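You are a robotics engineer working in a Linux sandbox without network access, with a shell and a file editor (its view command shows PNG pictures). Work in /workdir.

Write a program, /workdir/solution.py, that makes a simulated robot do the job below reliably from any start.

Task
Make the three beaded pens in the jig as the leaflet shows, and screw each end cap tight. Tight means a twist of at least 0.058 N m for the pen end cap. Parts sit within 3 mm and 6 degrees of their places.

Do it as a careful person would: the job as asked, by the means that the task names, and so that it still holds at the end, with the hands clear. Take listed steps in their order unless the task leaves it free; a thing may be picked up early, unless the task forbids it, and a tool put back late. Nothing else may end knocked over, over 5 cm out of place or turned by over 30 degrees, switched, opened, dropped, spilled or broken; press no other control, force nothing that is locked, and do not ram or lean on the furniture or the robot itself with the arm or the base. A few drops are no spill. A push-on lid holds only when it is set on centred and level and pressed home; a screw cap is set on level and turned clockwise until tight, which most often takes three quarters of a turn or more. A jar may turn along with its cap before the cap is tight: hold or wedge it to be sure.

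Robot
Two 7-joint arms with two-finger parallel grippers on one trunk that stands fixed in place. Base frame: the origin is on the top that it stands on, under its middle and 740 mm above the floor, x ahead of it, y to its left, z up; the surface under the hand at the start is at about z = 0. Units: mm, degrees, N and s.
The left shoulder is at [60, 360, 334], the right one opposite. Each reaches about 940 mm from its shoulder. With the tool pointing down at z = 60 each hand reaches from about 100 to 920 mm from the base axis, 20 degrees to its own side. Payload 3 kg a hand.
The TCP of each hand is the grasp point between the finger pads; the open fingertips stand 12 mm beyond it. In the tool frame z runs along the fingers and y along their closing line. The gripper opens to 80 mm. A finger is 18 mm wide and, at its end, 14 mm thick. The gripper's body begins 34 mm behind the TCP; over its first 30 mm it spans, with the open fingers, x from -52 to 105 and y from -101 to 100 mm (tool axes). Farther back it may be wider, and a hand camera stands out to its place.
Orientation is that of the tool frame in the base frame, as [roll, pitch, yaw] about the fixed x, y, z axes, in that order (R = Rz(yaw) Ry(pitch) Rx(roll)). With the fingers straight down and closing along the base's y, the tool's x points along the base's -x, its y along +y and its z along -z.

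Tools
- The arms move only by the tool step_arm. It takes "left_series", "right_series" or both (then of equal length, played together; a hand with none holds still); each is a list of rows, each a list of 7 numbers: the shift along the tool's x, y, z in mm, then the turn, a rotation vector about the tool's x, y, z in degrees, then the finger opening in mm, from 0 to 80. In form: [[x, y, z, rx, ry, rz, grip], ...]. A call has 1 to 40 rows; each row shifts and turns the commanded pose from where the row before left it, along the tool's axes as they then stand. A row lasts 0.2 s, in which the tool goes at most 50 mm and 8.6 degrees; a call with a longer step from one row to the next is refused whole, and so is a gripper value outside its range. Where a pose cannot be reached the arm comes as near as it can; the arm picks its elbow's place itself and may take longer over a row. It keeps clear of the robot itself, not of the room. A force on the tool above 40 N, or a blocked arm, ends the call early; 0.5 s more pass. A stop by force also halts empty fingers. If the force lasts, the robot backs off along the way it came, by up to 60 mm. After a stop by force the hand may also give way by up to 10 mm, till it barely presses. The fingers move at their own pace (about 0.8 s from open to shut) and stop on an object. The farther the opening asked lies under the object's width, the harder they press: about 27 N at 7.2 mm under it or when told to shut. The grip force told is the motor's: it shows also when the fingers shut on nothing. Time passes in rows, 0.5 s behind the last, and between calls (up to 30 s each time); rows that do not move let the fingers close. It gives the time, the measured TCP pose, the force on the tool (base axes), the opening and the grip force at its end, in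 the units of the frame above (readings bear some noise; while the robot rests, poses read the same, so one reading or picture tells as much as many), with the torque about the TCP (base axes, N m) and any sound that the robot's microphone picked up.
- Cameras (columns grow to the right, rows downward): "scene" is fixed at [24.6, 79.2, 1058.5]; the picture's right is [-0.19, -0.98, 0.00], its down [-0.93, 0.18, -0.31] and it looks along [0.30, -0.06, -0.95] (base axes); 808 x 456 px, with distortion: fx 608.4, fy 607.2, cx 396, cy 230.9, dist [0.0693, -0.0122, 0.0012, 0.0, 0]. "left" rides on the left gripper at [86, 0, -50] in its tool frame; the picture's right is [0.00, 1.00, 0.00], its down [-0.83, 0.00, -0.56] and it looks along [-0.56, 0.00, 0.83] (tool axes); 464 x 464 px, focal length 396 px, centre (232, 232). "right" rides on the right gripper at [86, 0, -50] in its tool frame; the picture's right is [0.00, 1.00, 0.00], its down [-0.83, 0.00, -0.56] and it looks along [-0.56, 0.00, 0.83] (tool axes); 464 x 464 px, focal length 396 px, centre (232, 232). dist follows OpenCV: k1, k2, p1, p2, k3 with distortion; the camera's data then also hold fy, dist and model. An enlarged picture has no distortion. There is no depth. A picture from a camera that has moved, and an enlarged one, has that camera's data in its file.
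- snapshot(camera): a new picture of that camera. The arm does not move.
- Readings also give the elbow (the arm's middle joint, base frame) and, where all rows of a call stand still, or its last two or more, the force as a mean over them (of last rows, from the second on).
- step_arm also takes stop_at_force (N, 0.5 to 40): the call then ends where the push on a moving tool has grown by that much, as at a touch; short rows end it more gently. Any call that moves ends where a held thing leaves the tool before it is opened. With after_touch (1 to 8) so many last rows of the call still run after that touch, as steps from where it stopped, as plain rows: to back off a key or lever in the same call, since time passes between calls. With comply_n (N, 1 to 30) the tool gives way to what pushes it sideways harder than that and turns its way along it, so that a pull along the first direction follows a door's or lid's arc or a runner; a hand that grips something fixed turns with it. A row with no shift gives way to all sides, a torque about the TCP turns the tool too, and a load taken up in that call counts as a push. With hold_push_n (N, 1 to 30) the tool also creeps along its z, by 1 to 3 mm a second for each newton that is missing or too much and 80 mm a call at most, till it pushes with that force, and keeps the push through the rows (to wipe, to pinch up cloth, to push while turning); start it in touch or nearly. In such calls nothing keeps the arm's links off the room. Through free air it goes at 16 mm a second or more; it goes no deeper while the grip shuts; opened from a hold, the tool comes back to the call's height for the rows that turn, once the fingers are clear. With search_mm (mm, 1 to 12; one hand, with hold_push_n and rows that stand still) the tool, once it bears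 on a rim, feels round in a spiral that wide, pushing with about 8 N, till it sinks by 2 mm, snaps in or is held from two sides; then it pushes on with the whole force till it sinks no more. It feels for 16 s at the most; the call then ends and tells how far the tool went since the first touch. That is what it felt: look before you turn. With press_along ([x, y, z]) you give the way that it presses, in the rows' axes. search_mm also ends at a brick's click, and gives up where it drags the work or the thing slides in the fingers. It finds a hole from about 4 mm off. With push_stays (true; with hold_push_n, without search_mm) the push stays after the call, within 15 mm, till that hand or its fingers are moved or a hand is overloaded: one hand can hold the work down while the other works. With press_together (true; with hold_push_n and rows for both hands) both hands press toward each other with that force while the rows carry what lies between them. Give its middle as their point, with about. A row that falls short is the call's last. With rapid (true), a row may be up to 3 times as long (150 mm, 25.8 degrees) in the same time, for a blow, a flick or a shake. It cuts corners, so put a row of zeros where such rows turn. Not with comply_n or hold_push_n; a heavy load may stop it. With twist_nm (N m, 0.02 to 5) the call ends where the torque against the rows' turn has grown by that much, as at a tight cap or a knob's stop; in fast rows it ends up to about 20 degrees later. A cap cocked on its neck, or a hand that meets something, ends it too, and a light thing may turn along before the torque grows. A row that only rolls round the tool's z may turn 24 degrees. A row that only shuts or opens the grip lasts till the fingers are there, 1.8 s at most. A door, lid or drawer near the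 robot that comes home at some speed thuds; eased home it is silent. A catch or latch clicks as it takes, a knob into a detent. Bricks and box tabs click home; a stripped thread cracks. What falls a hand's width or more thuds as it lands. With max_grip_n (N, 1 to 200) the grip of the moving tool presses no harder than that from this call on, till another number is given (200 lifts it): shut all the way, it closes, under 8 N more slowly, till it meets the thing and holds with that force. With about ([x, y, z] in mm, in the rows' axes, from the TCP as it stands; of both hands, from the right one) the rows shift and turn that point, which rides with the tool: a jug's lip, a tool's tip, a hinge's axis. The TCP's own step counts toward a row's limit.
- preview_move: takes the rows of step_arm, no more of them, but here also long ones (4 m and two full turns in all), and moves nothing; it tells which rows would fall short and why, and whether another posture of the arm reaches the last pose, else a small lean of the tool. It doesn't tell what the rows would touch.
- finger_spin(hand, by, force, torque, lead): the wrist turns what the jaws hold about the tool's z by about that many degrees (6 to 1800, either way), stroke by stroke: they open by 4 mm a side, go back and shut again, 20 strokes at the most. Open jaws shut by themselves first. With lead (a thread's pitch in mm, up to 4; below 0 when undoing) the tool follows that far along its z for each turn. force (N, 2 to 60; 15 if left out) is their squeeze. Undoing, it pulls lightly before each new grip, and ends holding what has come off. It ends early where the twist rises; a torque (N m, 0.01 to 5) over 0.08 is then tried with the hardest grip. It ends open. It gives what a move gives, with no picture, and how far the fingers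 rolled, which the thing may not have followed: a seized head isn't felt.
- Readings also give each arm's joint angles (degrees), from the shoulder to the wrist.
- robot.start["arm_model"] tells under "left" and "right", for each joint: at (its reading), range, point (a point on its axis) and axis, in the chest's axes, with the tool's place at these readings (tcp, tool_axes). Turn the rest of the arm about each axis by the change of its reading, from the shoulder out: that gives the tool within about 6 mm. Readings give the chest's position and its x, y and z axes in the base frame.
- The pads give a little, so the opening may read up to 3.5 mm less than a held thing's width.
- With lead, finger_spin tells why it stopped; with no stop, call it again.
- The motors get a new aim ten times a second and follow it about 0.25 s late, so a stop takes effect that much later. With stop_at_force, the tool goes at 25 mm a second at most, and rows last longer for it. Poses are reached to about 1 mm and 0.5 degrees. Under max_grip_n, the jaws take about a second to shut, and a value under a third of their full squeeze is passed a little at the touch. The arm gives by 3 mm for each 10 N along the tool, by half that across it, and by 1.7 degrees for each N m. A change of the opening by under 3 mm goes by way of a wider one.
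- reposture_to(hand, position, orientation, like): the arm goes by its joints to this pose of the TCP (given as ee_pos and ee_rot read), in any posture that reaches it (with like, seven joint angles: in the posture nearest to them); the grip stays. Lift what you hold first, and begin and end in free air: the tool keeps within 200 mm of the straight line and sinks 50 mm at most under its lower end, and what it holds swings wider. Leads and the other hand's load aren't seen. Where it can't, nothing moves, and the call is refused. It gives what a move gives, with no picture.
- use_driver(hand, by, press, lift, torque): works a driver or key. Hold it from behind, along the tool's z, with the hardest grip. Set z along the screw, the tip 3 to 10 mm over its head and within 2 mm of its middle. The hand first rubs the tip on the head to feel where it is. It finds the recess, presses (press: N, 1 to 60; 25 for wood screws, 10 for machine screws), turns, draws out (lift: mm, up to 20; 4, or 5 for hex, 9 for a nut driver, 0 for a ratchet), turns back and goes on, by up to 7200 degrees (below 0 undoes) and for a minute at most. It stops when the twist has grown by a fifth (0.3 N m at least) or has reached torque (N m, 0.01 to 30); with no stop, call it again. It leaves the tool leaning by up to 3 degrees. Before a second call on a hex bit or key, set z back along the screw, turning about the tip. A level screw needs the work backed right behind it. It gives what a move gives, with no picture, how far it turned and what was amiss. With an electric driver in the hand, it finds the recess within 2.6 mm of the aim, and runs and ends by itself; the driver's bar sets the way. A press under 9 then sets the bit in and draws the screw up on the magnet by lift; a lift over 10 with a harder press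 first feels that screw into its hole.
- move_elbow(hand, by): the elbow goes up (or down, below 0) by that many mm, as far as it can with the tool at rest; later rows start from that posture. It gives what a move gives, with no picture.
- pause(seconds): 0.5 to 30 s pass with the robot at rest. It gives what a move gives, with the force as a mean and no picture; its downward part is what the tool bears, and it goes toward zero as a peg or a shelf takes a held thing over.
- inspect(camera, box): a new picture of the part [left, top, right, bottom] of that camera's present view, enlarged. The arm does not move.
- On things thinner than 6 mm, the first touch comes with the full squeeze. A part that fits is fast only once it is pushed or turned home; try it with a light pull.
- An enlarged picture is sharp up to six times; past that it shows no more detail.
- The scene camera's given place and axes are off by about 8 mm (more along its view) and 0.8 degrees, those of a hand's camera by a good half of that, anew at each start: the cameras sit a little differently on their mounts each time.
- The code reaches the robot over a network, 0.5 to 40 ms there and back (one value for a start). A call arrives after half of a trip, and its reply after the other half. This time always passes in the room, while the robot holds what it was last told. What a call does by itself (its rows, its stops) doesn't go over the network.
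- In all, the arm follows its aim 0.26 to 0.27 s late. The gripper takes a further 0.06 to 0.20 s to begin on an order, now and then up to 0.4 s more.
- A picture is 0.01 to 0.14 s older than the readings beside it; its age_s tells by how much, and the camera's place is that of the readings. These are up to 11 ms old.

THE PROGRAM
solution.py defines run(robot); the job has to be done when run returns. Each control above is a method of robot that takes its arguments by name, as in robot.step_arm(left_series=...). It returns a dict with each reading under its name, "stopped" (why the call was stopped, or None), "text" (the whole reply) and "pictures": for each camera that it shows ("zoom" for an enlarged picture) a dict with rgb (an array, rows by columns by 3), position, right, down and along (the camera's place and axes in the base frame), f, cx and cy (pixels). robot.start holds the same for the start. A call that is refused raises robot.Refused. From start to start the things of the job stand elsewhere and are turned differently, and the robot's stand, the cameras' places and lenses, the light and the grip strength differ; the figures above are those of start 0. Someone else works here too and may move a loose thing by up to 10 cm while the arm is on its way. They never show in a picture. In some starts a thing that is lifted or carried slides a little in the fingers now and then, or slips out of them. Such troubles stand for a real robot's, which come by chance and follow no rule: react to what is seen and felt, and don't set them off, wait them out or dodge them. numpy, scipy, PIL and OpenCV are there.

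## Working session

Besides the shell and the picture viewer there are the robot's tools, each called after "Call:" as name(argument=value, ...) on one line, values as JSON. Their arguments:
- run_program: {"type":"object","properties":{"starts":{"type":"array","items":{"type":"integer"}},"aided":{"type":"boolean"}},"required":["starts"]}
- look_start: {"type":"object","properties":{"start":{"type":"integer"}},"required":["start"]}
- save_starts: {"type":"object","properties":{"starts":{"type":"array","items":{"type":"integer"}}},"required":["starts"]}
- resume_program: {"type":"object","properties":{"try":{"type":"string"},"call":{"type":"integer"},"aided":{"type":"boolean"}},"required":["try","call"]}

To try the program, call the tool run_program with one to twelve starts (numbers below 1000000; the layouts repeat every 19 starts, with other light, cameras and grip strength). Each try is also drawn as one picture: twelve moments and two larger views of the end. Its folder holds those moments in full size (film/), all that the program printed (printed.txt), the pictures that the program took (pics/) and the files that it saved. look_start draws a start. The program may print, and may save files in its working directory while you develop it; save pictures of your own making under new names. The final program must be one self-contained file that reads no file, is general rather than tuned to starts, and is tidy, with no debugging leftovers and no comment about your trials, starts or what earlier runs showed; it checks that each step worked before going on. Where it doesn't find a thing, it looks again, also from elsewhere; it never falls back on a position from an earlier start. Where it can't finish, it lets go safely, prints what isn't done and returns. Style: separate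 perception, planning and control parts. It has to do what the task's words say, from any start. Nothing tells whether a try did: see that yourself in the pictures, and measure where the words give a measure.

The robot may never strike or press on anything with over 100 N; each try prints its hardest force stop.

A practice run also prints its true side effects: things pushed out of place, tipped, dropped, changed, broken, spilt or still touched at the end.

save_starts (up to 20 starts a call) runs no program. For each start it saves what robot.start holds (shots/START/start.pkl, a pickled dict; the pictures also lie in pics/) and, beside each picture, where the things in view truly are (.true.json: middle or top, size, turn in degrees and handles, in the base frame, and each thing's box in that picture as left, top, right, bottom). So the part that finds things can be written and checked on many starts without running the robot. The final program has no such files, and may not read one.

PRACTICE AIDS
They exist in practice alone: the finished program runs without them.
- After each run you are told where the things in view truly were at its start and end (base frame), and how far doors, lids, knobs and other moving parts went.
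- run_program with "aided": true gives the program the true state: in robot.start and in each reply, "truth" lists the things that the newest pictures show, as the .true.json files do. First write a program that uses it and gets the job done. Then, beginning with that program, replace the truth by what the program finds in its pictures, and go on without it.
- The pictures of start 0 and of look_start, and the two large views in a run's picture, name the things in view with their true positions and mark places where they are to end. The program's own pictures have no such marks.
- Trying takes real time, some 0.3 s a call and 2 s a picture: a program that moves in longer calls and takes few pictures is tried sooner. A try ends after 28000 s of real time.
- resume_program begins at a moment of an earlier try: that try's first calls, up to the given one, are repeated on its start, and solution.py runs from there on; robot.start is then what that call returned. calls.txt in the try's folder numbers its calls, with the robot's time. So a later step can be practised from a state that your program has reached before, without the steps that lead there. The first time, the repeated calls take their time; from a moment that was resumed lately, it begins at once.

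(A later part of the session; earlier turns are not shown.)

```bash
cd /workdir; cat src/d_arm.py src/e_cell.py
```

```text
# ======================================================================================
# Control
# ======================================================================================

class Arm:
    """One arm: keeps its commanded pose, turns paths into rows and takes its pictures."""
    ROW_MM, ROW_DEG, ROLL_DEG, CALL_ROWS = 42.0, 8.0, 16.0, 40

    def __init__(self, robot, name, readings):
        self.robot, self.name, self.readings, self.side = robot, name, readings, 1.0 if name == "left" else -1.0
        self.kinematics = Kinematics(readings["arm_model"][name], np.array(readings["chest position"]), np.transpose(readings["chest axes"]))
        self.camera, self.focal, self.drifts = Camera(), readings["pictures"][name]["f"], []
        self.opening, self.gripped_width = min(80.0, self.read("grip_width")), 0.0
        self.load = self.gripped = None     # the part in the fingers, as it lies now and as it was gripped (tool frame)
        self.note_drift(readings["pictures"][name])
        self.resync()

    def read(self, what):
        return self.readings[f"{self.name}_{what}"]

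    def call(self, control, **arguments):
        try:
            reply = getattr(self.robot, control)(**arguments)
        except self.robot.Refused as refusal:
            raise Setback(f"the robot refused: {refusal}") from None
        self.readings.update({key: value for key, value in reply.items() if key.startswith(("left_", "right_"))})
        return reply

    @property
    def offset(self):
        """From the arm's readings to the common frame."""
        return np.median(self.drifts[-25:], 0) + self.camera.arm_offset

    @property
    def p(self):
        return self.read("ee_pos") + self.offset

    @property
    def R(self):
        return Rotation.from_euler("xyz", self.read("ee_rot"), degrees=True).as_matrix()

    @property
    def pose(self):
        R, about = self.R, self.kinematics.azimuth(self.p) - self.kinematics.sense * self.read("joint angles")[6]
        return Pose(self.p, about + wrap(bearing(R[:, 1]) - 90 - about), float(np.degrees(np.arctan2(R[2, 0], -R[2, 2]))))

    @property
    def aim(self):
        return self.commanded.shifted(self.offset)

    @property
    def width(self):
        return self.read("grip_width")

    def resync(self):
        self.commanded, self.commanded_R = self.pose.shifted(-self.offset), self.R

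    def rows(self, poses, opening):
        p, R, rows = self.aim.p, self.commanded_R, []
        for pose in poses:
            rows.append([*map(float, R.T @ (pose.p - p)), *map(float, rotvec_of(R.T @ pose.R)), float(opening)])
            p, R = pose.p, pose.R
        return rows

    def steps_along(self, path, row_mm):
        """Poses one row apart along the path, easing in at its start and out at its end."""
        def rows_between(a, b):
            rolling = np.linalg.norm(b.p - a.p) < 1e-6 and a.tilt == b.tilt == 0
            return max(np.linalg.norm(b.p - a.p) / row_mm, np.hypot(b.yaw - a.yaw, b.tilt - a.tilt) / (self.ROLL_DEG if rolling else self.ROW_DEG), 1e-6)

        marks = np.cumsum([0.0] + [rows_between(a, b) for a, b in zip(path, path[1:])])
        done, speed, poses = 0.0, 0.25, []
        while done < marks[-1] - 1e-4:
            left = marks[-1] - done
            speed = min(1.0, 2 * speed, left if left * row_mm < 4 else 0.6 * left)
            done += speed
            i = min(int(np.searchsorted(marks, done)), len(path) - 1) - 1
            poses.append(path[i].toward(path[i + 1], (done - marks[i]) / (marks[i + 1] - marks[i])))
        return poses

    def play(self, poses, opening=None, **options):
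        """Goes through the poses, a row each. Returns whether the last was reached."""
        self.opening = self.opening if opening is None else opening
        for first in range(0, len(poses), self.CALL_ROWS):
            part = poses[first:first + self.CALL_ROWS]
            reply = self.call("step_arm", **{f"{self.name}_series": self.rows(part, self.opening)}, **options)
            stopped = reply["stopped"] or any("out of reach" in key for key in reply)
            if stopped:
                self.resync()
            else:
                self.commanded, self.commanded_R = part[-1].shifted(-self.offset), part[-1].R
            if self.load and self.width < max(self.gripped_width - 3.5, 0.8):
                self.load = None
                raise Dropped("it slipped out of the fingers")
            if stopped:
                return False
        return True

    def move(self, *legs, opening=None, row_mm=ROW_MM):
        """Goes along each leg (a list of poses) in turn and comes to rest."""
        poses = [self.aim]
        for leg in legs:
            poses += self.steps_along([poses[-1], *leg], row_mm)
        if not self.play(poses[1:] + [legs[-1][-1]], opening):
            raise Setback("the arm was stopped on its way")

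    def can_follow(self, poses, then):
        poses = [*poses[:-1:1 + len(poses) // (self.CALL_ROWS - 1 - len(then))], poses[-1], *then]
        reply = self.robot.preview_move(**{f"{self.name}_series": self.rows(poses, self.opening)})
        return "fall short" not in reply["text"]

    def rise(self, dz, row_mm=20.0):
        self.move([self.aim.raised(dz)], row_mm=row_mm)

    def settle(self, pose, within=0.3):
        """Brings the tool's reading, not only its aim, to a pose."""
        for _ in range(5):
            miss = pose.p - self.p
            if np.linalg.norm(miss * [1, 1, 0.5]) < within:
                break
            self.play([self.aim.shifted(0.8 * miss)] * 2)

    def feel(self, shift, force, row_mm):
        """Moves gently. Returns whether it got there untouched."""
        count = int(np.ceil(np.linalg.norm(shift) / row_mm))
        return self.play([self.aim.shifted(shift * (i + 1) / count) for i in range(count)], stop_at_force=force)

    def grip(self, force):
        self.play([self.aim] * 3, 0.0, max_grip_n=force)
        self.gripped_width = self.width

    def release(self, opening):
        self.load = None
        self.play([self.aim] * 2, opening)

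    def roll_about(self, point, angle):
        """Turns about the upright through a point of the tool frame; below 0 is clockwise."""
        aim, count = self.aim, int(np.ceil(abs(angle) / 7))
        self.play([Pose.putting(point, aim.p + aim.R @ point, aim.yaw + angle * (i + 1) / count, aim.tilt) for i in range(count)])

    def spin(self, angle, force, torque, lead):
        """Screws down what lies between the fingers. Returns whether the twist rose."""
        reply = self.call("finger_spin", hand=self.name, by=angle, force=force, torque=torque, lead=lead)
        self.resync()
        self.opening = self.width
        return "twist" in (reply["stopped"] or "")

    @property
    def swivelled(self):
        """Whether the elbow has wandered far to a side."""
        return abs(self.read("joint angles")[2]) > 50

    def straighten(self, pose):
        """Takes an untilted pose in free air with the elbow up."""
        self.call("reposture_to", hand=self.name, position=pose.p.tolist(), orientation=[180.0, 0.0, wrap(pose.yaw + 180.0)],
                  like=self.kinematics.solve([pose])[1][0].tolist())
        self.resync()

    def wrench(self, angle, twist):
        """Turns what it grips clockwise, by that angle at the most. Returns whether it met that twist."""
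        rows = [[0.0, 0.0, 0.0, 0.0, 0.0, angle / 10, 0.0]] * 10
        reply = self.call("step_arm", **{f"{self.name}_series": rows}, twist_nm=twist)
        self.resync()
        return any(word in (reply["stopped"] or "") for word in ("twist", "torque"))

    def burden(self):
        """The weight that the hand bears."""
        return -self.call("pause", seconds=0.5)[f"{self.name}_mean force"][2]

    def note_drift(self, picture):
        self.drifts.append(np.subtract(picture["position"], self.read("ee_pos") + self.R @ CAMERA_AT))

    def picture(self, box=None):
        if box is None:
            picture = self.call("snapshot", camera=self.name)["pictures"][self.name]
        else:
            picture = self.call("inspect", camera=self.name, box=[int(side) for side in box])["pictures"]["zoom"]
        self.note_drift(picture)
        return picture

    def view(self):
        return View(self.picture(), self.camera, self.width)

    def views_from_above(self):
        """The whole picture, and the same twice as fine."""
        whole = self.picture()
        half = len(whole["rgb"]) // 2
        quarters = [self.picture([x, y, x + half, y + half]) for y, x in product((0, half), repeat=2)]
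        return View(whole, self.camera, self.width), View(stitch(whole, quarters), self.camera, self.width)

    def faces(self, place):
        """Whether a place lies well within the camera's picture."""
        local = (place - self.p - self.R @ CAMERA_AT) @ self.R @ CAMERA_AXES
        return np.abs(local[:2]).max() < 0.5 * local[2]

    def close_view(self, *places, reach):
        """An enlarged view of some places and what lies within reach of them."""
        size, axes = len(self.readings["pictures"][self.name]["rgb"]), self.R @ CAMERA_AXES
        local = (np.array(places) - self.p - self.R @ CAMERA_AT - axes @ self.camera.error[:3]) @ axes @ turn(self.camera.error[3:])
        pixels, margins = size / 2 + self.focal * local[:, :2] / local[:, 2:], self.focal * reach / local[:, 2:]
        low, high = (pixels - margins).min(0), (pixels + margins).max(0)
        half = int(np.clip((high - low).max() / 2, size / 12, size / 2))
        middle = np.clip(np.round((low + high) / 2), half, size - half)
        return View(self.picture([*(middle - half), *(middle + half)]), self.camera, self.width)


class Cell:
    """Both arms and what is known of the scene: takes the arms about and has them look."""
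    SURVEY = (((260, 500, 0), 55, 34, 400), ((450, 420, 0), -10, 34, 400), ((230, 250, 0), -20, 34, 400),     # place, yaw, tilt
              ((430, 170, 0), 30, 34, 400), ((480, 60, 40), -70, 0, 400), ((250, 30, 0), -70, 34, 400),       # and distance,
              ((480, 0, 40), 0, -15, 380), ((480, 40, 40), 45, 5, 400))                                       # for the left arm
    OUTSKIRTS = ((680, 200, 0), (660, 480, 0), (330, 640, 0), (20, 600, 0), (20, 170, 0))
    CLOSE_UPS = ((330, 0, -110), (150, 25, -30), (50, 0, 55), (150, -20, 115), (50, 0, -70), (260, 0, 70))    # depth, tilt, yaw

    def __init__(self, robot):
        readings = dict(robot.start)
        self.arms = [Arm(robot, name, readings) for name in ("left", "right")]
        feet = [Column(arm.kinematics.shoulder, 400.0, 97.0) for arm in self.arms]
        self.scene = Scene(feet + [Column(np.array([4.0, 0.0]), 400.0, 70.0)])
        self.blanks, self.lost_at = [], None        # where a close look showed nothing, and where a part went missing

    def go(self, arm, goal, opening, then=()):
        """Takes an arm by a free way to a pose from which it can go on to others. Returns whether there was one."""
        for legs in carrying_routes(self.scene, arm.kinematics, arm.aim, goal, max(opening, arm.width), arm.load):
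            if arm.can_follow(sum(legs, []), then):
                arm.move(*legs, opening=opening)
                return True
        return False

    def park(self, arm):
        """Takes an arm out of the other's way and puts its elbow up."""
        rest = Pose(np.array([500.0, 590.0 * arm.side, 450.0]), 10.0 * arm.side)
        if np.linalg.norm(arm.p - rest.p) > 20:
            if not self.go(arm, rest, arm.opening):
                arm.play([arm.kinematics.eased(arm.aim.at_height(z)) for z in np.arange(arm.p[2], max(arm.p[2] + 1, 380.0), 15.0)])
            if arm.swivelled or np.linalg.norm(arm.p - rest.p) > 20:
                arm.straighten(rest)

    def travel(self, arm, goal, opening=None, then=()):
        self.park(self.other(arm))
        return self.go(arm, goal, arm.opening if opening is None else opening, then)

    def other(self, arm):
        return self.arms[arm is self.arms[0]]

    def visit(self, arm, options):
        """Goes to the first of the options that it can get to."""
        return any(self.travel(arm, option.pose) for option in distinct(options, 12))

    def arms_for(self, place):
        return sorted(self.arms, key=lambda arm: abs(arm.kinematics.radius(place) - 490))

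    def look(self, arm, place, depths, count, extent=(0.0,), reach=26.0, views=(), but=None, along=None):
        """Close views of a place from several sides. They take in the given heights above it."""
        views = list(views)
        for _ in range(count):
            eyes = [view.eye for view in views]
            if self.visit(arm, viewpoints(self.scene, arm.kinematics, place, depths, arm.aim.yaw, arm.width, arm.load, eyes, but, along=along)):
                views.append(arm.close_view(*(place + np.outer(extent, UP)), reach=reach))
        return views

    def look_down(self, arm, places):
        return [arm.views_from_above()[1] for place in places
                if self.visit(arm, overviews(self.scene, arm.kinematics, place, 400.0, arm.aim.yaw, arm.width, arm.load))]

    def sweep_table(self, shift):
        """Views of the whole table: all of them, and those from straight above once more, finer."""
        views, fine = [], []
        for arm in self.arms:
            self.park(arm)
        for arm in self.arms:
            for place, yaw, tilt, distance in self.SURVEY:
                pose = Pose.looking_at(np.add(place, shift) * [1, arm.side, 1], yaw * arm.side, tilt, distance)
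                if self.travel(arm, pose):
                    whole, *finer = arm.views_from_above() if tilt == CAMERA_DOWN_TILT else [arm.view()]
                    views.append(whole)
                    fine += finer
        return views, fine

    def survey(self):
        """Calibrates the cameras and finds the furniture and the parts."""
        scene, views, fine = self.scene, [], []
        for arm in self.arms:
            arm.move([arm.aim.at_height(max(arm.p[2], 400.0))])
        for shift in ((0, 0, 0), (30, -40, 0), (-25, 35, 0)):
            views, fine = (old + new for old, new in zip((views, fine), self.sweep_table(shift)))
            spots = calibrate([arm.camera for arm in self.arms], views)
            for view in fine:
                view.place()
            scene.peg_board, scene.barrel_board, scene.jig = find_flat(FLATS, [view for view in views if view.axes[2, 2] < -0.95])
            scene.leaflet = find_leaflet(spots, [view for view in views if abs(view.eye[1]) < 300])
            if scene.leaflet and min(fit.support for fit in scene.flats) > 0.35:
                scene.pens = read_labels(scene.jig, fine)
                scene.parts = find_barrels(scene, fine)
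                scene.parts += find_small_parts(scene, fine, lambda place: 40 < place[0] < 680, 28)
                return
        raise Setback("the jig, the boards and the leaflet were not all found")

    def sight_sockets(self, arm):
        """Close views of the jig's sockets from all round, each with the socket's place and pixel.
        There are none if the jig is not where it was."""
        scene, sightings = self.scene, []
        sockets = [scene.socket(pen) for pen in scene.pens]
        for depth, tilt, yaw in self.CLOSE_UPS:
            yaw = arm.kinematics.middle_yaw(sockets[1]) + arm.kinematics.sense * yaw
            if self.visit(arm, viewpoints(scene, arm.kinematics, sockets[1], (depth, depth + 60), yaw, arm.width, None, [], lean=tilt)):
                views = [(arm.close_view(place - 10 * UP, reach=32.0), place) for place in filter(arm.faces, sockets)]
                fits = [measure_socket([view], place, scene.jig.R) for view, place in views]
                if len(fits) > 1 and max(fit.support for fit in fits) < 0.2:
                    return []
                sightings += [(view, place, view.project(fit.p)) for (view, place), fit in zip(views, fits) if fit.support > 0.35]
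        return sightings

    def calibrate_near(self, arm):
        """Refines an arm's camera on the jig's sockets."""
        for _ in range(3):
            sightings = self.sight_sockets(arm)
            if len(sightings) >= 8 and calibrate_near(arm.camera, sightings, self.scene.socket(self.scene.pens[1])):
                return
            self.refind(arm, JIG)
        raise Setback("the jig's sockets are not seen")

    def refind(self, arm, model):
        """Looks for a flat thing that may have been moved."""
        old = self.scene.flats[FLATS.index(model)]
        arm.rise(max(0.0, 200.0 - arm.p[2]))
        views = self.look_down(arm, old.p + np.array([[0, 60, 0], [0, -60, 0]]))
        for new in find_flat([model], views) if views else []:
            if new.support > 0.3 and np.linalg.norm(new.p - old.p) < 150:
                self.scene.shift(FLATS.index(model), new)

    def rescan(self, views, most):
        """Adds what these views show beside what is known."""
        scene = self.scene
        known = [part.p for part in scene.parts] + self.blanks

        def wanted(place):
            return all(np.linalg.norm((place - other)[:2]) > 9 for other in known)

        scene.parts += [part for part in find_barrels(scene, views) if wanted(part.p)]
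        scene.parts += [part for part in find_small_parts(scene, views, wanted, most) if wanted(part.p)]

    def search_near(self, place):
        """Looks round a place where a part went missing; what it lay on may have been moved."""
        arm = self.arms_for(place)[0]
        views = self.look_down(arm, place * [1, 1, 0] + np.array([[0, 50, 0], [0, -50, 0]]))
        for model, fit in zip(FLATS, self.scene.flats):
            if views and is_gone(model, fit, views):
                self.refind(arm, model)
        self.rescan(views, 8)

    def searches(self, colour):
        """Looks further each time that it is asked: where a part was lost, more closely at what has
        its colour, and all over the table."""
        for shift in (None, (0, 0, 0), (35, -45, 0), (-35, 45, 0)):
            if shift:
                fine = self.sweep_table(shift)[1]
                self.scene.parts = [part for part in self.scene.parts if part.sure]
                self.rescan(fine, 40)
                self.blanks = []
                yield
            if self.lost_at is not None:
                place, self.lost_at = self.lost_at, None
                self.search_near(place)
                yield
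            for part in self.scene.lookalikes(colour)[:4]:
                self.examine(self.arms_for(part.p)[0], part)
                yield

    def look_at_part(self, arms, part, count, views=(), along=None):
        """Adds so many close views of a loose part, by the first arm that can."""
        place, depths, extent, reach = (part.tip, (45, 90), (0, -75), 14.0) if part.kind is BARREL else (part.p, (110, 180, 260), (0,), 26.0)
        wanted = len(views) + count
        for arm in arms:
            views = self.look(arm, place, depths, wanted - len(views), extent, reach, views, part, along)
        return views

    def examine(self, arm, part):
        """Looks closely at a part and notes what is really there."""
        scene, arms = self.scene, (arm, self.other(arm))
        if arm.swivelled:
            self.park(arm)
        views = self.look_at_part(arms, part, 2)
        if not views:
            seen = None
        elif part.kind is BARREL:
            foot = min(scene.holders(), key=lambda foot: np.linalg.norm(foot - part.p))
            seen = measure_barrel(views, foot, bearing(part.R[:, 0]), HOLDER_TOP - BOARD_TOP)
            seen = seen if seen.support > 0.25 else None
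        else:
            seen = measure_part(part, views)
            if not seen or seen.lean > 0 or seen.support < 0.55:
                views = self.look_at_part(arms, part, 1, views)
                seen = measure_part(seen or part, views)
            for _ in range(3 if seen and seen.kind is DAISY else 0):
                seen, clear = find_hole(seen, views)
                if clear:
                    break
                views = self.look_at_part(arms, part, 1, views, seen.axis)
        scene.parts = [other for other in scene.parts if other is not part
                       and not (seen and np.linalg.norm((other.p - seen.p)[:2]) < 9)] + ([seen] if seen else [])
        if seen:
            seen.examined = True
        else:
            self.blanks.append(part.p)
            self.lost_at = part.p if part.sure else self.lost_at
        return seen

    def find(self, kind, colour, pen):
        """A loose part of that kind and colour for a pen, looked at closely."""
        searches = self.searches(colour)
        for _ in range(30):
            candidates = self.scene.candidates(kind, colour)
            if candidates:
                grasp = next(self.grasps(candidates[0], pen), None)
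                seen = self.examine(grasp.arm if grasp else self.arms_for(candidates[0].p)[0], candidates[0])
                if seen in self.scene.candidates(kind, colour):
                    return seen
            elif next(searches, True):
                break
        return None

    def grasps(self, part, pen):
        """Both arms' grasps that lead on to the pen or bring the part to a better place, the best first."""
        def of(arm):
            leads_on = {}
            far = abs(arm.kinematics.radius(part.p) - 490) / 150 + 0.7 * (arm.p[2] > 400)
            for option in islice(grasps(self.scene, arm.kinematics, part), 200):
                key = tuple(np.round(np.abs(option.load.axis) * 8)) + (round(abs(option.load.R[1, 0])),)
                if option.direct and key not in leads_on:
                    leads_on[key] = any(placings(self.scene, arm.kinematics, option.load, option.opening, pen, option.pose.yaw))
                if not option.direct or leads_on[key]:
                    yield replace(option, cost=option.cost + far, arm=arm)

        return merge(*map(of, self.arms), key=lambda option: option.cost)

    def measure_pen(self, arm, pen):
        """Looks at where a pen's rod stands."""
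        for _ in range(2):
            foot = self.scene.socket(pen) * [1, 1, 0] + PLATE_TOP * UP
            views = self.look(arm, foot + 2 * BARREL_HALF * UP, (45, 90), 2, (0, -90), 12.0)
            yaw = bearing((pen.barrel.R @ [1, 0, 0]) if pen.barrel else self.scene.jig.R[:, 1])
            barrel = views and measure_barrel(views, foot, yaw, SOCKET_TOP - PLATE_TOP, pen.beaded)
            if barrel and barrel.support > 0.25:
                pen.barrel = barrel
                return views
            self.refind(arm, JIG)
        raise Setback(f"the {pen.colour} barrel is not seen in its socket")

    def measure_seat(self, arm, pen, kind, below, turns, highest):
        """Looks at how a part sits on a pen, on top of so many others."""
        seat, views = pen.seat(kind, below), []
        place = pen.barrel.p + seat * pen.barrel.axis
        for _ in range(3):
            views = self.look(arm, place, (75, 110, 150), 1 + (len(turns) > 5), (3,), 26.0, views)
            fit = views and measure_seat(kind, pen.barrel, seat, views, turns, highest)
            if fit and fit.support > (0.25 if kind is DAISY else 0.4):
                return replace(fit, p=fit.p - place)
        return None

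    def measure_mouth(self, arm, pen):
        """Looks at where a pen's socket is."""
        for _ in range(2):
            socket = self.scene.socket(pen)
            views = self.look(arm, socket, (190, 260), 2, (-10,), 32.0)
            fit = views and measure_socket(views, socket, self.scene.jig.R)
            if fit and fit.support > 0.35:
                return fit.p
            self.refind(arm, JIG)
        raise Setback(f"the {pen.colour} socket is not seen")
```

```bash
cd /workdir; cat src/f_job.py; cat dev/hook.py; cat dev/ed.py; cat dev/rec.py; cat build.py; cat lg.sh
```

```text
# ======================================================================================
# The job
# ======================================================================================

LEAFLET_STEPS = (       # what each step adds to the pink, the teal and the black pen
    ((BARREL, "pink"), (BARREL, "teal"), (BARREL, "black")),
    ((ROUND, "green"), (ROUND, "orange"), (ROUND, "red")),
    ((DAISY, "white"), (WOODEN, "brown"), (LANTERN, "gold")),
    ((ROUND, "pink"), (ROUND, "blue"), (ROUND, "purple")),
    ((CAP, "chrome"), (CAP, "chrome"), (CAP, "chrome")))
GRIP_N, TOUCH_N = 22.0, 3.0


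class Assembly:
    """Takes the parts to their pens, one by one, and checks each step."""

    def __init__(self, cell):
        self.cell, self.scene = cell, cell.scene

    def fit(self, pen, kind, colour):
        """Puts a pen's next part on. Returns whether that worked."""
        failed = []
        for _ in range(10):
            try:
                part = self.cell.find(kind, colour, pen)
                if not part:
                    return False
                grasp = self.approach(part, pen, failed)
                failed.append(grasp.pose)
                self.pick(grasp, part)
                failed.pop()
                if grasp.direct:
                    self.mount(grasp.arm, pen)
                    return True
                self.set_down(grasp.arm)
            except Setback as setback:
                print(f"{colour} {kind.name}: {setback}")
                self.recover()
        return False

    def recover(self):
        """Leaves both hands empty and clear."""
        for arm in self.cell.arms:
            try:
                if arm.load:
                    arm.rise(max(0.0, 200.0 - arm.p[2]))
                    self.set_down(arm)
            except Setback:
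                pass
            if arm.opening == 0:
                self.cell.lost_at = arm.p
                arm.release(max(arm.width, arm.gripped_width) + FINGER_PLAY)
            arm.play([arm.aim.raised(min(dz, max(0.0, 200.0 - arm.p[2]))) for dz in range(10, 200, 20)])

    def approach(self, part, pen, failed):
        """Brings an open hand over a part, for a grasp that has not failed before. Returns the grasp."""
        options = (option for option in self.cell.grasps(part, pen) if not any(option.pose.near(pose) for pose in failed[-3:]))
        for grasp in distinct(options, 25):
            if self.cell.travel(grasp.arm, grasp.pose.raised(clear_height(part)), grasp.opening, then=[grasp.pose]):
                return grasp
        failed.clear()
        raise Setback("no way to grip it was found")

    def pick(self, grasp, part):
        arm, clear = grasp.arm, clear_height(part)
        arm.settle(grasp.pose.raised(clear))
        now = measure_again(part, arm.close_view(*part.ends, reach=16.0))
        if now.support < 0.25:
            raise Setback("it is no longer where it was seen")
        pose = grasp.pose.shifted((now.tip - part.tip if part.kind is BARREL else now.p - part.p) * [1, 1, 0])
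        arm.settle(pose.raised(clear))
        if not arm.feel(-clear * UP, 5.0, 4.0) and arm.p[2] > pose.p[2] + 2.5:
            raise Setback("the fingers met something")
        arm.grip(GRIP_N)
        if not -3.5 < arm.width - grasp.width < 2.5 or arm.width < 1.0:
            arm.release(grasp.opening)
            raise Setback("the fingers did not get it")
        load = grasp.load.carried(pose.p, pose.R).seen_from(arm.p, arm.R)
        for lift in (7.0, clear - 7.0):
            arm.rise(lift, 8.0)
            if arm.burden() > 0.6:
                arm.feel((pose.p[2] - arm.p[2]) * UP, 5.0, 2.0)
                arm.release(grasp.opening)
                raise Setback("it sticks to its board")
        self.scene.parts.remove(part)
        arm.load = arm.gripped = replace(load, p=load.p * [1, 0, 1])
        self.check_load(arm)

    @staticmethod
    def check_load(arm):
        """Looks at how the part lies in the fingers. Returns how far its ends have moved."""
        before = arm.load
        arm.load = measure_load(arm.gripped, arm.close_view(*before.carried(arm.p, arm.R).ends, reach=16.0))
        return np.linalg.norm(arm.load.ends - before.ends, axis=1).max()

    def set_down(self, arm):
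        opening = arm.width + FINGER_PLAY
        spot = next((option for option in distinct(set_downs(self.scene, arm.kinematics, arm.load, opening, arm.p), 12)
                     if self.cell.travel(arm, option.pose.raised(20), then=[option.pose])), None)
        if not spot:
            raise Setback("no place to set it down was found")
        arm.feel(-20.5 * UP, TOUCH_N, 2.0)
        self.scene.parts.append(replace(arm.load.carried(arm.p, arm.R), support=0.6))
        arm.release(opening)
        arm.rise(40)

    def mount(self, arm, pen):
        """Puts the held part on its rod, or a barrel in its socket, and lets go."""
        kind, opening = arm.load.kind, arm.width + FINGER_PLAY
        for _ in range(3):
            if kind is BARREL:
                mouth, way = self.cell.measure_mouth(arm, pen), UP
            else:
                self.cell.measure_pen(arm, pen)
                mouth, way = pen.barrel.tip, pen.barrel.axis
            self.check_load(arm)
            goal = self.hover(arm, pen, mouth, opening)
            if self.enter(arm, goal, mouth, way):
                break
        else:
            raise Setback("it would not go on")
        if kind is CAP and goal.tilt == 0:
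            arm.roll_about(arm.load.p, max(-100.0, arm.kinematics.middle_yaw(arm.p) - 140 - arm.aim.yaw))
        placed = arm.load.carried(arm.p, arm.R)
        arm.release(opening)
        arm.rise(max(PLATE_TOP + 2 * BARREL_HALF + 25 - arm.p[2], 20.0), 12.0)
        self.check_seat(arm, pen, placed)

    def hover(self, arm, pen, mouth, opening):
        """Brings the held part a little above the mouth. Returns the pose at which to let go."""
        for _ in range(3):
            goal = next((option.pose for option in distinct(placings(self.scene, arm.kinematics, arm.load, opening, pen, arm.aim.yaw), 12)
                         if self.cell.travel(arm, entering(arm.load, option.pose, mouth).raised(12), then=[option.pose])), None)
            if not goal:
                raise Setback("as it is held, it cannot be put on")
            if self.check_load(arm) < 1.5:
                break
        return goal

    def enter(self, arm, goal, mouth, way):
        """Feels the part in, trying round about if it meets the rim. Returns whether it went home."""
        kind, start = arm.load.kind, entering(arm.load, goal, mouth)
        travel = (start.p[2] - goal.p[2]) / way[2]
        for aside in [np.zeros(3), *circle(2.2 if kind is BARREL else 1.2, 0.0, 6)[:-1]]:
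            arm.move([start.shifted(aside).raised(3)], row_mm=4.0)
            arm.settle(start.shifted(aside).raised(3), 0.2)
            if arm.feel(-min(10.0, travel + 6) * way, TOUCH_N, 1.0):
                arm.feel(-(max(travel - 7, 0) + (3 if kind in (BARREL, CAP) else 0)) * way, TOUCH_N + 1, 3.0)
            if arm.p[2] < goal.p[2] + (2.2 if kind is CAP else 4.0):
                return True
            arm.move([arm.aim.at_height(start.p[2] + 3)], row_mm=4.0)
        return False

    def check_seat(self, arm, pen, placed):
        kind = placed.kind
        if kind is BARREL:
            self.cell.measure_pen(arm, pen)
        else:
            fit = self.cell.measure_seat(arm, pen, kind, None, spun([placed.R], (-12, -6, 0, 6, 12) if kind.period else (0,)), 12.0)
            if not fit or abs(fit.p[2]) > (5.0 if kind is CAP else 3.0):
                self.cell.lost_at = pen.barrel.p
                raise Setback("it is not seen on its pen")
        pen.stack.append(kind)


class Finishing:
    """Screws a pen's cap tight and leaves the pen square in the jig."""
    SEAT_NM, PROOF_NM = 0.05, 0.072     # the twists at which a cap has come down, and to which it is then brought
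    CAP_HOLD, BARREL_PLAY = BARREL_HALF + 6.5, 8.0

    def __init__(self, cell, pen):
        self.cell, self.pen = cell, pen
        self.arm = min(cell.arms, key=lambda arm: abs(arm.kinematics.radius(pen.barrel.p) - 490) + 100 * (arm.p[2] > 400))
        self.middle_yaw = self.arm.kinematics.middle_yaw(pen.barrel.p)

    def hold(self, rise, yaw, width):
        """Brings the open fingers round the pen, so far above its barrel's middle."""
        arm, barrel = self.arm, self.pen.barrel
        pose, above = (Pose(barrel.p + height * barrel.axis, yaw) for height in (rise, self.CAP_HOLD + 25))
        if arm.swivelled:
            self.cell.park(arm)
        if not self.cell.travel(arm, above, width + 9.0, then=[pose]):
            raise Setback("the pen cannot be reached")
        arm.settle(above)
        if not arm.feel(pose.p - above.p, 5.0, 4.0) and arm.p[2] > pose.p[2] + 2.5:
            raise Setback("the fingers met something")
        arm.settle(pose)

    def hold_cap(self, yaw):
        self.cell.measure_pen(self.arm, self.pen)
        self.hold(self.CAP_HOLD, self.middle_yaw + yaw, 2 * CAP.radius)

    def leave(self):
        self.arm.release(self.arm.width + 9.0 * (self.arm.opening == 0))
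        self.arm.rise(self.pen.barrel.p[2] + self.CAP_HOLD + 35 - self.arm.p[2])

    def screw_down(self):
        """Runs the cap down its thread, and backs it off again if it binds too high."""
        self.hold_cap(120.0)
        seated = any(self.arm.spin(1440, 20.0, self.SEAT_NM, 0.7) for _ in range(3))
        self.leave()
        fit = self.cell.measure_seat(self.arm, self.pen, CAP, None, [np.eye(3)], 12.0)
        if not fit:
            self.pen.stack.remove(CAP)
            self.cell.lost_at = self.pen.barrel.p
            raise Dropped("it is no longer on its pen")
        if seated and fit.p[2] > 1.6:
            self.hold_cap(-120.0)
            self.arm.spin(-200, 20.0, 0.08, -0.7)
            self.leave()
        if not seated or fit.p[2] > 1.6:
            raise Setback("it does not run down its thread")

    def prove(self):
        """Twists the cap in strokes too short for the barrel to turn over in its socket, till two have met the twist."""
        arm, met = self.arm, 0
        self.hold_cap(70.0)
        for _ in range(7):
            arm.grip(200.0)
            met += arm.wrench(22.0, self.PROOF_NM)
            arm.roll_about(np.zeros(3), 6.0)
            if met == 2:
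                return
            arm.release(2 * CAP.radius + 9.0)
        raise Setback("it does not take the twist")

    def true_bead(self, index):
        """Turns a bead that is not round in line with the barrel. It goes clockwise, where the socket holds the barrel."""
        arm, pen, kind = self.arm, self.pen, self.pen.stack[index]
        wanted = bearing(self.cell.scene.jig.R[:, 0]) - self.BARREL_PLAY
        for _ in range(5):
            fit = self.cell.measure_seat(arm, pen, kind, index, spun([np.eye(3)], np.arange(0.0, kind.period, 5.0)), 2.0)
            if not fit or abs(wrap(bearing(fit.R[:, 0]) - wanted, kind.period)) < 3.5:
                return
            angle = min((bearing(fit.R[:, 0]) - wanted) % kind.period, 110.0)
            start = self.middle_yaw + angle / 2
            self.cell.measure_pen(arm, pen)
            self.hold(pen.seat(kind, index) + 10.5, start + wrap(bearing(fit.R[:, 0]) + kind.flats[-1] - 90 - start, kind.period), 2 * kind.radius)
            arm.grip(10.0)
            arm.roll_about(np.zeros(3), -angle)
            self.leave()

    def true_up(self):
        """Turns the gripped pen to the end of its play in the socket, and from there to the middle."""
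        self.arm.wrench(16.0, 0.02)
        for index, kind in enumerate(self.pen.stack):
            if kind.flats:
                self.leave()
                self.true_bead(index)
                self.hold_cap(0.0)
                self.arm.grip(10.0)
        self.arm.roll_about(np.zeros(3), self.BARREL_PLAY + 0.5)
        self.leave()
        self.cell.measure_pen(self.arm, self.pen)
        if self.pen.barrel.lean > 1.0 or self.pen.barrel.p[2] > PLATE_TOP + BARREL_HALF + 2:
            raise Setback("the pen does not stand straight in its socket")


def tighten(assembly, pen):
    """Finishes a capped pen. Returns whether its cap is tight."""
    tight = False
    for _ in range(4):
        finishing = Finishing(assembly.cell, pen)
        try:
            if CAP not in pen.stack and not assembly.fit(pen, CAP, "chrome"):
                break
            if not tight:
                finishing.screw_down()
            finishing.prove()
            tight = True
            finishing.true_up()
            break
        except Setback as setback:
            print(f"the {pen.colour} pen's cap: {setback}")
            assembly.recover()
    return tight


def run(robot):
    cell = Cell(robot)
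    assembly, undone = Assembly(cell), []
    try:
        cell.survey()
        for arm in cell.arms[::-1]:
            cell.calibrate_near(arm)
        pens = sorted(cell.scene.pens, key=lambda pen: BARREL.colours.index(pen.colour))
        for count, step in enumerate(LEAFLET_STEPS):
            for pen, (kind, colour) in zip(pens, step):
                if len(pen.stack) < count or not assembly.fit(pen, kind, colour):
                    undone.append(f"the {colour} {kind.name} is not on the {pen.colour} pen")
                elif kind is CAP and not tighten(assembly, pen):
                    undone.append(f"the {pen.colour} pen's cap is not proved tight")
    except Setback as setback:
        undone.append(f"the pens are not finished, as {setback}")
        assembly.recover()
    for arm in cell.arms:
        cell.park(arm)
    print("Not done: " + "; ".join(undone) if undone else "The three pens are made and their caps are tight.")
# ---- development logging
import time as _time, pickle as _pickle, traceback as _tb, functools as _ft, copy as _copy
np.set_printoptions(precision=1, suppress=True, linewidth=220)
_D = dict(truth=[], t=0.0, pics=0, log=open('log.txt', 'w', buffering=1), rec=[], t0=_time.time(), calls=0, all={})
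def _say(*a): print('%4d %5.0f' % (_D['calls'], _D['t']), *a, file=_D['log'])
def _near(p, word=''):
    T = [t for t in _D['truth'] if word in t['name'] and not any(w in t['name'] for w in ('board', 'leaflet', 'jig'))]
    if not T: return ''
    t = min(T, key=lambda t: np.linalg.norm(np.array(t['centre']) - p))
    return f"<{t['name'].replace('round ','').replace('pen ','')} err {p - t['centre']} yaw {t['yaw']:.0f} tilt {t['tilt']}>"
def _ps(q): return 'None' if not q else f"{getattr(getattr(q,'kind',None),'name','')} {q.p} lean {angle_between(q.R[:,2],UP):.1f} yaw {bearing(q.R[:,0]):.1f} sup {q.support:.2f}"
_call = Arm.call
class _Timeout(BaseException): pass
def _call2(self, control, **k):
    if _time.time() - _D['t0'] > 5400: raise _Timeout()
    r = _call(self, control, **k); _D['calls'] += 1; _D['t'] = r.get('time', _D['t'])
    if r.get('truth') is not None and r.get('pictures'): _D['truth'] = r['truth']
    if r.get('truth'): _D['last'] = r['truth']
    if r.get('pictures'):
        for q in r['pictures'].values(): _D['pics'] += 1; q['index'] = _D['pics']
    odd = {a: b for a, b in r.items() if 'out of reach' in a or a == 'heard'}
    if r.get('stopped') or odd: _say('  STOP', self.name, control, (r.get('stopped') or '')[:150], odd, self.p, 'F', self.read('force'), 'q', np.round(self.read('joint angles')).astype(int))
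    if control == 'finger_spin': _say('  spin', r['fingers rolled'], r['strokes'], self.p)
    return r
Arm.call = _call2
_vinit = View.__init__
def _vinit2(self, picture, camera, opening):
    _vinit(self, picture, camera, opening); self.index = picture.get('index'); self.truth = _D['truth']
View.__init__ = _vinit2
def _plain(x):
    if isinstance(x, View): return dict(view=x.index, size=x.rgb.shape[0], f=x.f, centre=x.centre, nominal=x.nominal, opening=x.opening, cam=_copy.deepcopy(vars(x.camera)), truth=x.truth)
    if isinstance(x, Part): return dict(part=x.kind.name, p=x.p, R=x.R, hsv=x.hsv, support=x.support)
    if isinstance(x, Fit): return dict(fit=1, p=x.p, R=x.R, support=x.support)
    if isinstance(x, Kind): return dict(kind=x.name)
    if isinstance(x, Camera): return dict(camera=_copy.deepcopy(vars(x)))
    if isinstance(x, Pen): return dict(pen=x.colour, index=x.index, stack=_plain(x.stack), barrel=_plain(x.barrel))
    if isinstance(x, Scene): return dict(scene={k: _plain(v) for k, v in vars(x).items() if k != 'fixed'})
    if isinstance(x, (list, tuple)): return [_plain(y) for y in x]
    return None if callable(x) else x
def _record(name, show):
    f = globals()[name]
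    def g(*a, **k):
        args = _plain(a); t = _time.process_time(); r = f(*a, **k)
        _D['rec'].append((name, args, k, _plain(r)))
        _say(f'  #{len(_D["rec"]) - 1} {name} {_time.process_time() - t:.1f}s', show(r, *a)); return r
    globals()[name] = g
_record('measure_part', lambda r, part, views: f"{len(views)}v {_ps(r)} " + (f"hsv {r.hsv.round(2).tolist()} " + _near(r.p) if r else _near(part.p)))
_record('measure_barrel', lambda r, views, *a: f"{len(views)}v {_ps(r)} tip {r.tip} " + _near(r.p, 'pen barrel'))
_record('measure_socket', lambda r, views, place, *a: f"{len(views)}v {_ps(r)} moved {r.p - place}")
_record('measure_again', lambda r, part, view: f"sup {r.support:.2f} moved {r.p - part.p} tip {r.tip - part.tip} " + _near(r.p))
_record('measure_load', lambda r, load, view: f"sup {r.support:.2f} at {r.p} axis {np.round(100 * r.axis).astype(int)} moved {r.p - load.p} " + _near(r.carried(view.tool_p, view.tool_R).p))
_record('measure_seat', lambda r, kind, barrel, seat, views, *a: f"{kind.name} {len(views)}v {_ps(r)} over {r.p[2] - barrel.p[2] - seat:.1f} " + _near(r.p))
_record('calibrate_near', lambda r, cam, S, m: f"{len(S)} agree {r} err {cam.error.round(2).tolist()} off {cam.arm_offset.round(2).tolist()}")
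_record('find_small_parts', lambda r, *a: ' '.join(f"{q.kind.name[:3]}{q.support:.2f}({q.p[0]:.0f},{q.p[1]:.0f})" for q in r))
def _trace(cls, name, before=None, after=None):
    f = getattr(cls, name)
    def g(self, *a, **k):
        if before: _say(name, before(self, *a, **k))
        r = f(self, *a, **k)
        if after: _say(' ' + name, '->', after(r, self, *a, **k))
        return r
    setattr(cls, name, g)
def _po(q): return f"{q.p} yaw {q.yaw:.0f} tilt {q.tilt:.0f}"
_trace(Assembly, 'fit', lambda s, pen, kind, colour: f"======== {colour} {kind.name} -> {pen.colour}  real {_time.time() - _D['t0']:.0f} cpu {_time.process_time():.0f}")
_trace(Assembly, 'approach', None, lambda r, *a: f"{r.arm.name} {_po(r.pose)} cost {r.cost:.1f} direct {r.direct} at {r.load.p} q {np.round(r.arm.read('joint angles')).astype(int)}")
_trace(Assembly, 'pick', None, lambda _, s, r, *a: f"width {r.arm.width} of {r.width:.1f} F {r.arm.read('gripper_force')}")
_record('find_hole', lambda r, part, views: f"{len(views)}v {_ps(r[0])} clear {r[1]}")
_trace(Assembly, 'enter', lambda s, arm, goal, mouth, way: f"goal {_po(goal)} mouth {mouth}", lambda r, s, arm, goal, *a: f"{r} {arm.p - goal.p} F {arm.read('force')}")
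_trace(Assembly, 'recover', lambda s: 'SETBACK ' + _tb.format_exc().strip().splitlines()[-1])
_trace(Assembly, 'set_down', None, lambda r, s, arm: _po(arm.pose))
_trace(Cell, 'survey', None, lambda r, s: f"jig {_ps(s.scene.jig)} leaflet {_ps(s.scene.leaflet)} " + str([a.camera.error.round(2).tolist() + a.camera.arm_offset.round(2).tolist() for a in s.arms]))
_trace(Cell, 'refind', lambda s, arm, m: f'REFIND {FLATS.index(m)}', lambda r, s, arm, m: _ps(s.scene.flats[FLATS.index(m)]))
_trace(Cell, 'search_near', lambda s, p: f'SEARCH {p}')
_trace(Cell, 'sweep_table', lambda s, shift: shift)
_go = Cell.go
def _go2(self, arm, goal, opening, then=()):
    r = _go(self, arm, goal, opening, then)
    if not r: _say('  NOWAY', arm.name, _po(arm.aim), '->', _po(goal), np.round(arm.read('joint angles')).astype(int))
    return r
Cell.go = _go2
def _stack(p):
    return ' '.join(f"{t['name'].replace('round ','').replace('pen ','')[-11:]} z{t['centre'][2]:.1f} y{t['yaw']:.0f}" for t in sorted(_D.get('last', []), key=lambda t: t['centre'][2]) if np.linalg.norm((t['centre'] - p)[:2]) < 9 and 'jig' not in t['name'])
def _jig(): return ' '.join(f"jig {t['yaw']:.0f}" for t in _D.get('last', []) if 'jig' in t['name'])
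_trace(Arm, 'wrench', None, lambda r, s, angle, twist: f"{r} ({angle}, {twist}) yaw {s.aim.yaw:.1f} M {np.round(1000 * np.array(s.read('moment')))} grip {s.read('gripper_force')} w {s.width} " + _stack(s.p))
_burden = Arm.burden
def _burden2(self):
    r = _burden(self)
    if abs(r) > 0.35: _say(f'  burden {r:.2f}')
    return r
Arm.burden = _burden2
for _n in ('screw_down', 'prove', 'true_bead', 'true_up'):
    _trace(Finishing, _n, lambda s, *a: f"== {s.pen.colour} {s.arm.name} real {_time.time() - _D['t0']:.0f}", lambda r, s, *a: _jig() + ' ' + _stack(s.pen.barrel.p))
_trace(Finishing, 'hold', None, lambda r, s, rise, yaw, width: f"{_po(s.arm.pose)} F {s.arm.read('force')}")
_run = run
def run(robot):
    try: _run(robot)
    except BaseException: _say(_tb.format_exc()); print(_tb.format_exc()[-600:])
    _say('END real %.0f cpu %.0f' % (_time.time() - _D['t0'], _time.process_time()))
    _pickle.dump(_D['rec'], open('rec.pkl', 'wb')); print(' ' * 2500)
def sub(f,a,b,n=1):
    import glob
    f=glob.glob(f'/workdir/src/{f}*.py')[0]
    s=open(f).read(); assert a in s,(f,a); open(f,'w').write(s.replace(a,b) if n==0 else s.replace(a,b,n))
def redef(f,start,new):
    """replace the def/class that begins with `start` (with its indentation) by new text"""
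    import glob,re
    f=glob.glob(f'/workdir/src/{f}*.py')[0]
    L=open(f).read().split('\n'); hits=[i for i,l in enumerate(L) if l.lstrip().startswith(start)]; assert len(hits)==1,(f,start,hits)
    i=hits[0]; ind=len(L[i])-len(L[i].lstrip()); j=i+1
    while j<len(L) and (not L[j].strip() or len(L[j])-len(L[j].lstrip())>ind): j+=1
    while not L[j-1].strip(): j-=1
    if not new.strip():
        while j<len(L) and not L[j].strip(): j+=1
        L[i:j]=[]
    else: L[i:j]=new.strip('\n').split('\n')
    open(f,'w').write('\n'.join(L))
import os; os.environ['OMP_NUM_THREADS']='1'; os.environ['OPENBLAS_NUM_THREADS']='1'
import sys,time,glob,pickle; sys.path.insert(0,'/workdir')
from mont import mont
exec(''.join(open(f).read() for f in sorted(glob.glob('/workdir/src/[abc]*.py'))))
np.set_printoptions(precision=2, suppress=True, linewidth=200)
KINDS={k.name:k for k in (ROUND,WOODEN,LANTERN,DAISY,CAP,BARREL)}
class Run:
    def __init__(s,d):
        s.dir=d if os.path.isdir(d) else glob.glob(f'/workdir/runs/{d}')[0]
        s.rec=pickle.load(open(s.dir+'/rec.pkl','rb'))
        s.files=[f for f in sorted(glob.glob(s.dir+'/pics/*.png'),key=lambda f:int(os.path.basename(f).split('_')[0])) if not os.path.basename(f).startswith('000_')]
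    def rgb(s,i): return cv2.imread(s.files[i-1])[:,:,::-1].copy()
    def load(s,x):
        if isinstance(x,(list,tuple)): return [s.load(y) for y in x]
        if not isinstance(x,dict): return x
        if 'view' in x:
            v=View.__new__(View); i=x['view']; v.rgb=s.rgb(i)
            if x['size']>v.rgb.shape[0]: v.rgb=stitch({'rgb':s.rgb(i-1)},[{'rgb':s.rgb(i+k)} for k in range(4)])['rgb']
            v.camera=Camera(); vars(v.camera).update(x['cam']); v.opening,v.f,v.centre,v.nominal,v.truth=x['opening'],x['f'],x['centre'],x['nominal'],x['truth']; v.file=s.files[i-1]; v.place(); return v
        if 'part' in x: return Part(KINDS[x['part']],x['p'],x['R'],x['hsv'],x['support'])
        if 'fit' in x: return Fit(x['p'],x['R'],x['support'])
        if 'kind' in x: return KINDS[x['kind']]
        if 'pen' in x: return Pen(x['pen'],x['index'],s.load(x['stack']),s.load(x['barrel']))
        if 'camera' in x: c=Camera(); vars(c).update(x['camera']); return c
        if 'scene' in x: return Scene([Column(np.array([60,360.]),400,72,(0,23)),Column(np.array([60,-360.]),400,72,(0,23)),Column(np.array([4,0.]),400,50)],**{k:s.load(v) for k,v in x['scene'].items()})
        return x
    def get(s,i): n,a,k,r=s.rec[i]; return s.load(a),k,s.load(r)
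    def of(s,name): return [i for i,r in enumerate(s.rec) if r[0]==name]
def runs(pat): return [Run(d) for d in sorted(glob.glob(f'/workdir/runs/{pat}')) if os.path.exists(d+'/rec.pkl')]
def draw(shape,view,p,R,reach,size=464,centre=None,dots=True):
    centre=p if centre is None else centre
    patch=Patch(view,centre,reach); s=size/(2*reach/patch.mm_per_px); c=patch.project(centre)
    M=np.array([[s,0,size/2-s*c[0]],[0,s,size/2-s*c[1]]]); im=cv2.warpAffine(patch.rgb[:,:,::-1].copy(),M,(size,size),flags=cv2.INTER_CUBIC)
    at,px,nr,w=patch.edges_of(shape,p,R)
    if len(at) and dots:
        o,wo=patch.nearest_edges(px,nr,0.22)
        for q,x in zip((px-c)*s+size/2,wo): cv2.circle(im,(int(q[0]*16),int(q[1]*16)),12,(0,int(255*x),int(255*(1-x))),-1,cv2.LINE_AA,4)
    return im
def truth_near(view,p,word=''):
    T=[t for t in view.truth if word in t['name'] and not any(w in t['name'] for w in('board','leaflet','jig'))]
    return min(T,key=lambda t:np.linalg.norm(np.array(t['centre'])-p)) if T else None
def kins(n=0):
    s=pickle.load(open(f'/workdir/shots/{n%19}/start.pkl','rb'))
    return [Kinematics(s['arm_model'][h],np.array(s['chest position']),np.transpose(s['chest axes'])) for h in('left','right')]
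def scene_of(r):
    a,k,res=r.get(r.of('find_small_parts')[0]); sc=a[0]; sc.parts=sc.parts+res
    sc.fixed=[Column(np.array([60,360.]),400,97),Column(np.array([60,-360.]),400,97),Column(np.array([4,0.]),400,70)]
    return sc
def future(sc):
    sc.parts=[q for q in sc.parts if q.kind is not BARREL]
    for pen in sc.pens:
        pen.barrel=Part(BARREL,sc.socket(pen)+[0,0,33],np.eye(3),None); pen.stack=[BARREL,ROUND,DAISY,ROUND]
    return sc
"""python3 build.py [dev]  -> solution.py"""
import glob,sys
s=''.join(open(f).read() for f in sorted(glob.glob('/workdir/src/*.py')))
for extra in sys.argv[1:]: s+='\n\n'+open(f'/workdir/dev/{extra}.py').read()
compile(s,'solution.py','exec'); open('/workdir/solution.py','w').write(s); print(len(s.splitlines()),'lines')
#!/bin/bash
# lg.sh RUN [grep pattern]: the notable lines
grep -E "${2:-====|SETBACK|NOWAY|STOP|spin|twist|tighten|enter -> False|JIG|sweep|END|Trace|set_down}" runs/$1/log.txt | grep -v "the force on the tool changed by as" | sed 's/<run_path>.//; s/stopped in //; s/ step_arm//' | cut -c1-${3:-170} | awk '{k=$1 $3; if(k==p){n++; if(n>0) next} else n=0; p=k; print}'
```

```bash
cd /workdir; cat dev/rel4.py; python3 dev/rel4.py 026 2>&1 | cut -c1-220 | head -60
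```

```text
import re,sys,glob
w=lambda a,p:(a+p/2)%p-p/2
for d in sorted(glob.glob(f'/workdir/runs/{sys.argv[1]}_start*')):
    out=d[-2:]; jig=None; by=None
    T=open(d+'/log.txt').read()
    jig=int(re.search(r'jig (-?\d+) ',T[T.index('screw_down ->'):])[1])
    for l in T.splitlines():
        m=re.search(r'measure_barrel.*yaw (-?[\d.]+) sup.*yaw (-?\d+) tilt',l)
        if m: by=int(m[2])
        m=re.search(r'measure_seat.*(daisy|lantern) bead \dv.*yaw (-?[\d.]+) sup ([\d.]+).*yaw (-?\d+) tilt',l)
        if m and m[1] not in out:
            P=180 if m[1]=='daisy' else 45
            out+=f" | {m[1]} placed {w(int(m[4])-jig,P):+.0f} (meas {w(float(m[2])-jig,P):+.0f} s{m[3]}) barrel {w(by-jig,60):+.0f} e {w(int(m[4])-jig,P)-w(by-jig,60):+.0f}"
    for l in T.splitlines():
        if 'screw_down ->' in l:
            b=int(re.search(r'(pink|teal|lack) barrel z[\d.]+ y(-?\d+)',l)[2]); m=re.search(r'(daisy|antern) bead z[\d.]+ y(-?\d+)',l)
            if m: out+=f" || {m[1]} {w(int(m[2])-jig,180 if m[1]=='daisy' else 45)-w(b-jig,60):+.0f} b{w(b-jig,60):+.0f}"
    print(out)
57 | daisy placed +0 (meas -2 s0.60) barrel +0 e +0 | lantern placed +0 (meas +0 s0.71) barrel +0 e +0 || daisy -1 b-8 || antern -12 b-8
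58 | daisy placed +1 (meas +0 s0.72) barrel +1 e +0 | lantern placed +0 (meas +1 s0.73) barrel +0 e +0 || daisy -19 b-8 || antern +1 b-4
59 | daisy placed +0 (meas -1 s0.65) barrel +1 e -1 | lantern placed +0 (meas -0 s0.75) barrel +0 e +0 || daisy -1 b-8 || antern +10 b-7
60 | daisy placed +0 (meas -0 s0.73) barrel +0 e +0 | lantern placed +0 (meas -1 s0.75) barrel +2 e -2 || daisy -3 b-8 || antern -3 b-8
61 | daisy placed +0 (meas -0 s0.63) barrel +0 e +0 | lantern placed +0 (meas +0 s0.71) barrel -3 e +3 || daisy -1 b-8 || antern +18 b-8
62 | daisy placed +2 (meas +0 s0.65) barrel +4 e -2 | lantern placed +2 (meas +2 s0.71) barrel +0 e +2 || daisy -20 b-8
63 | daisy placed +0 (meas -1 s0.67) barrel +2 e -2 | lantern placed +0 (meas -1 s0.77) barrel +4 e -4 || daisy -29 b-8 || antern +3 b-7
64 | daisy placed +1 (meas -1 s0.64) barrel +2 e -1 | lantern placed +0 (meas +0 s0.64) barrel +3 e -3 || daisy +52 b-7 || antern -3 b-6
65 | daisy placed +0 (meas -0 s0.59) barrel -2 e +2 | lantern placed -1 (meas -1 s0.76) barrel +0 e -1 || daisy +2 b-8 || antern +18 b-8
66 | lantern placed +0 (meas -0 s0.71) barrel +3 e -3 || antern -4 b-8
```

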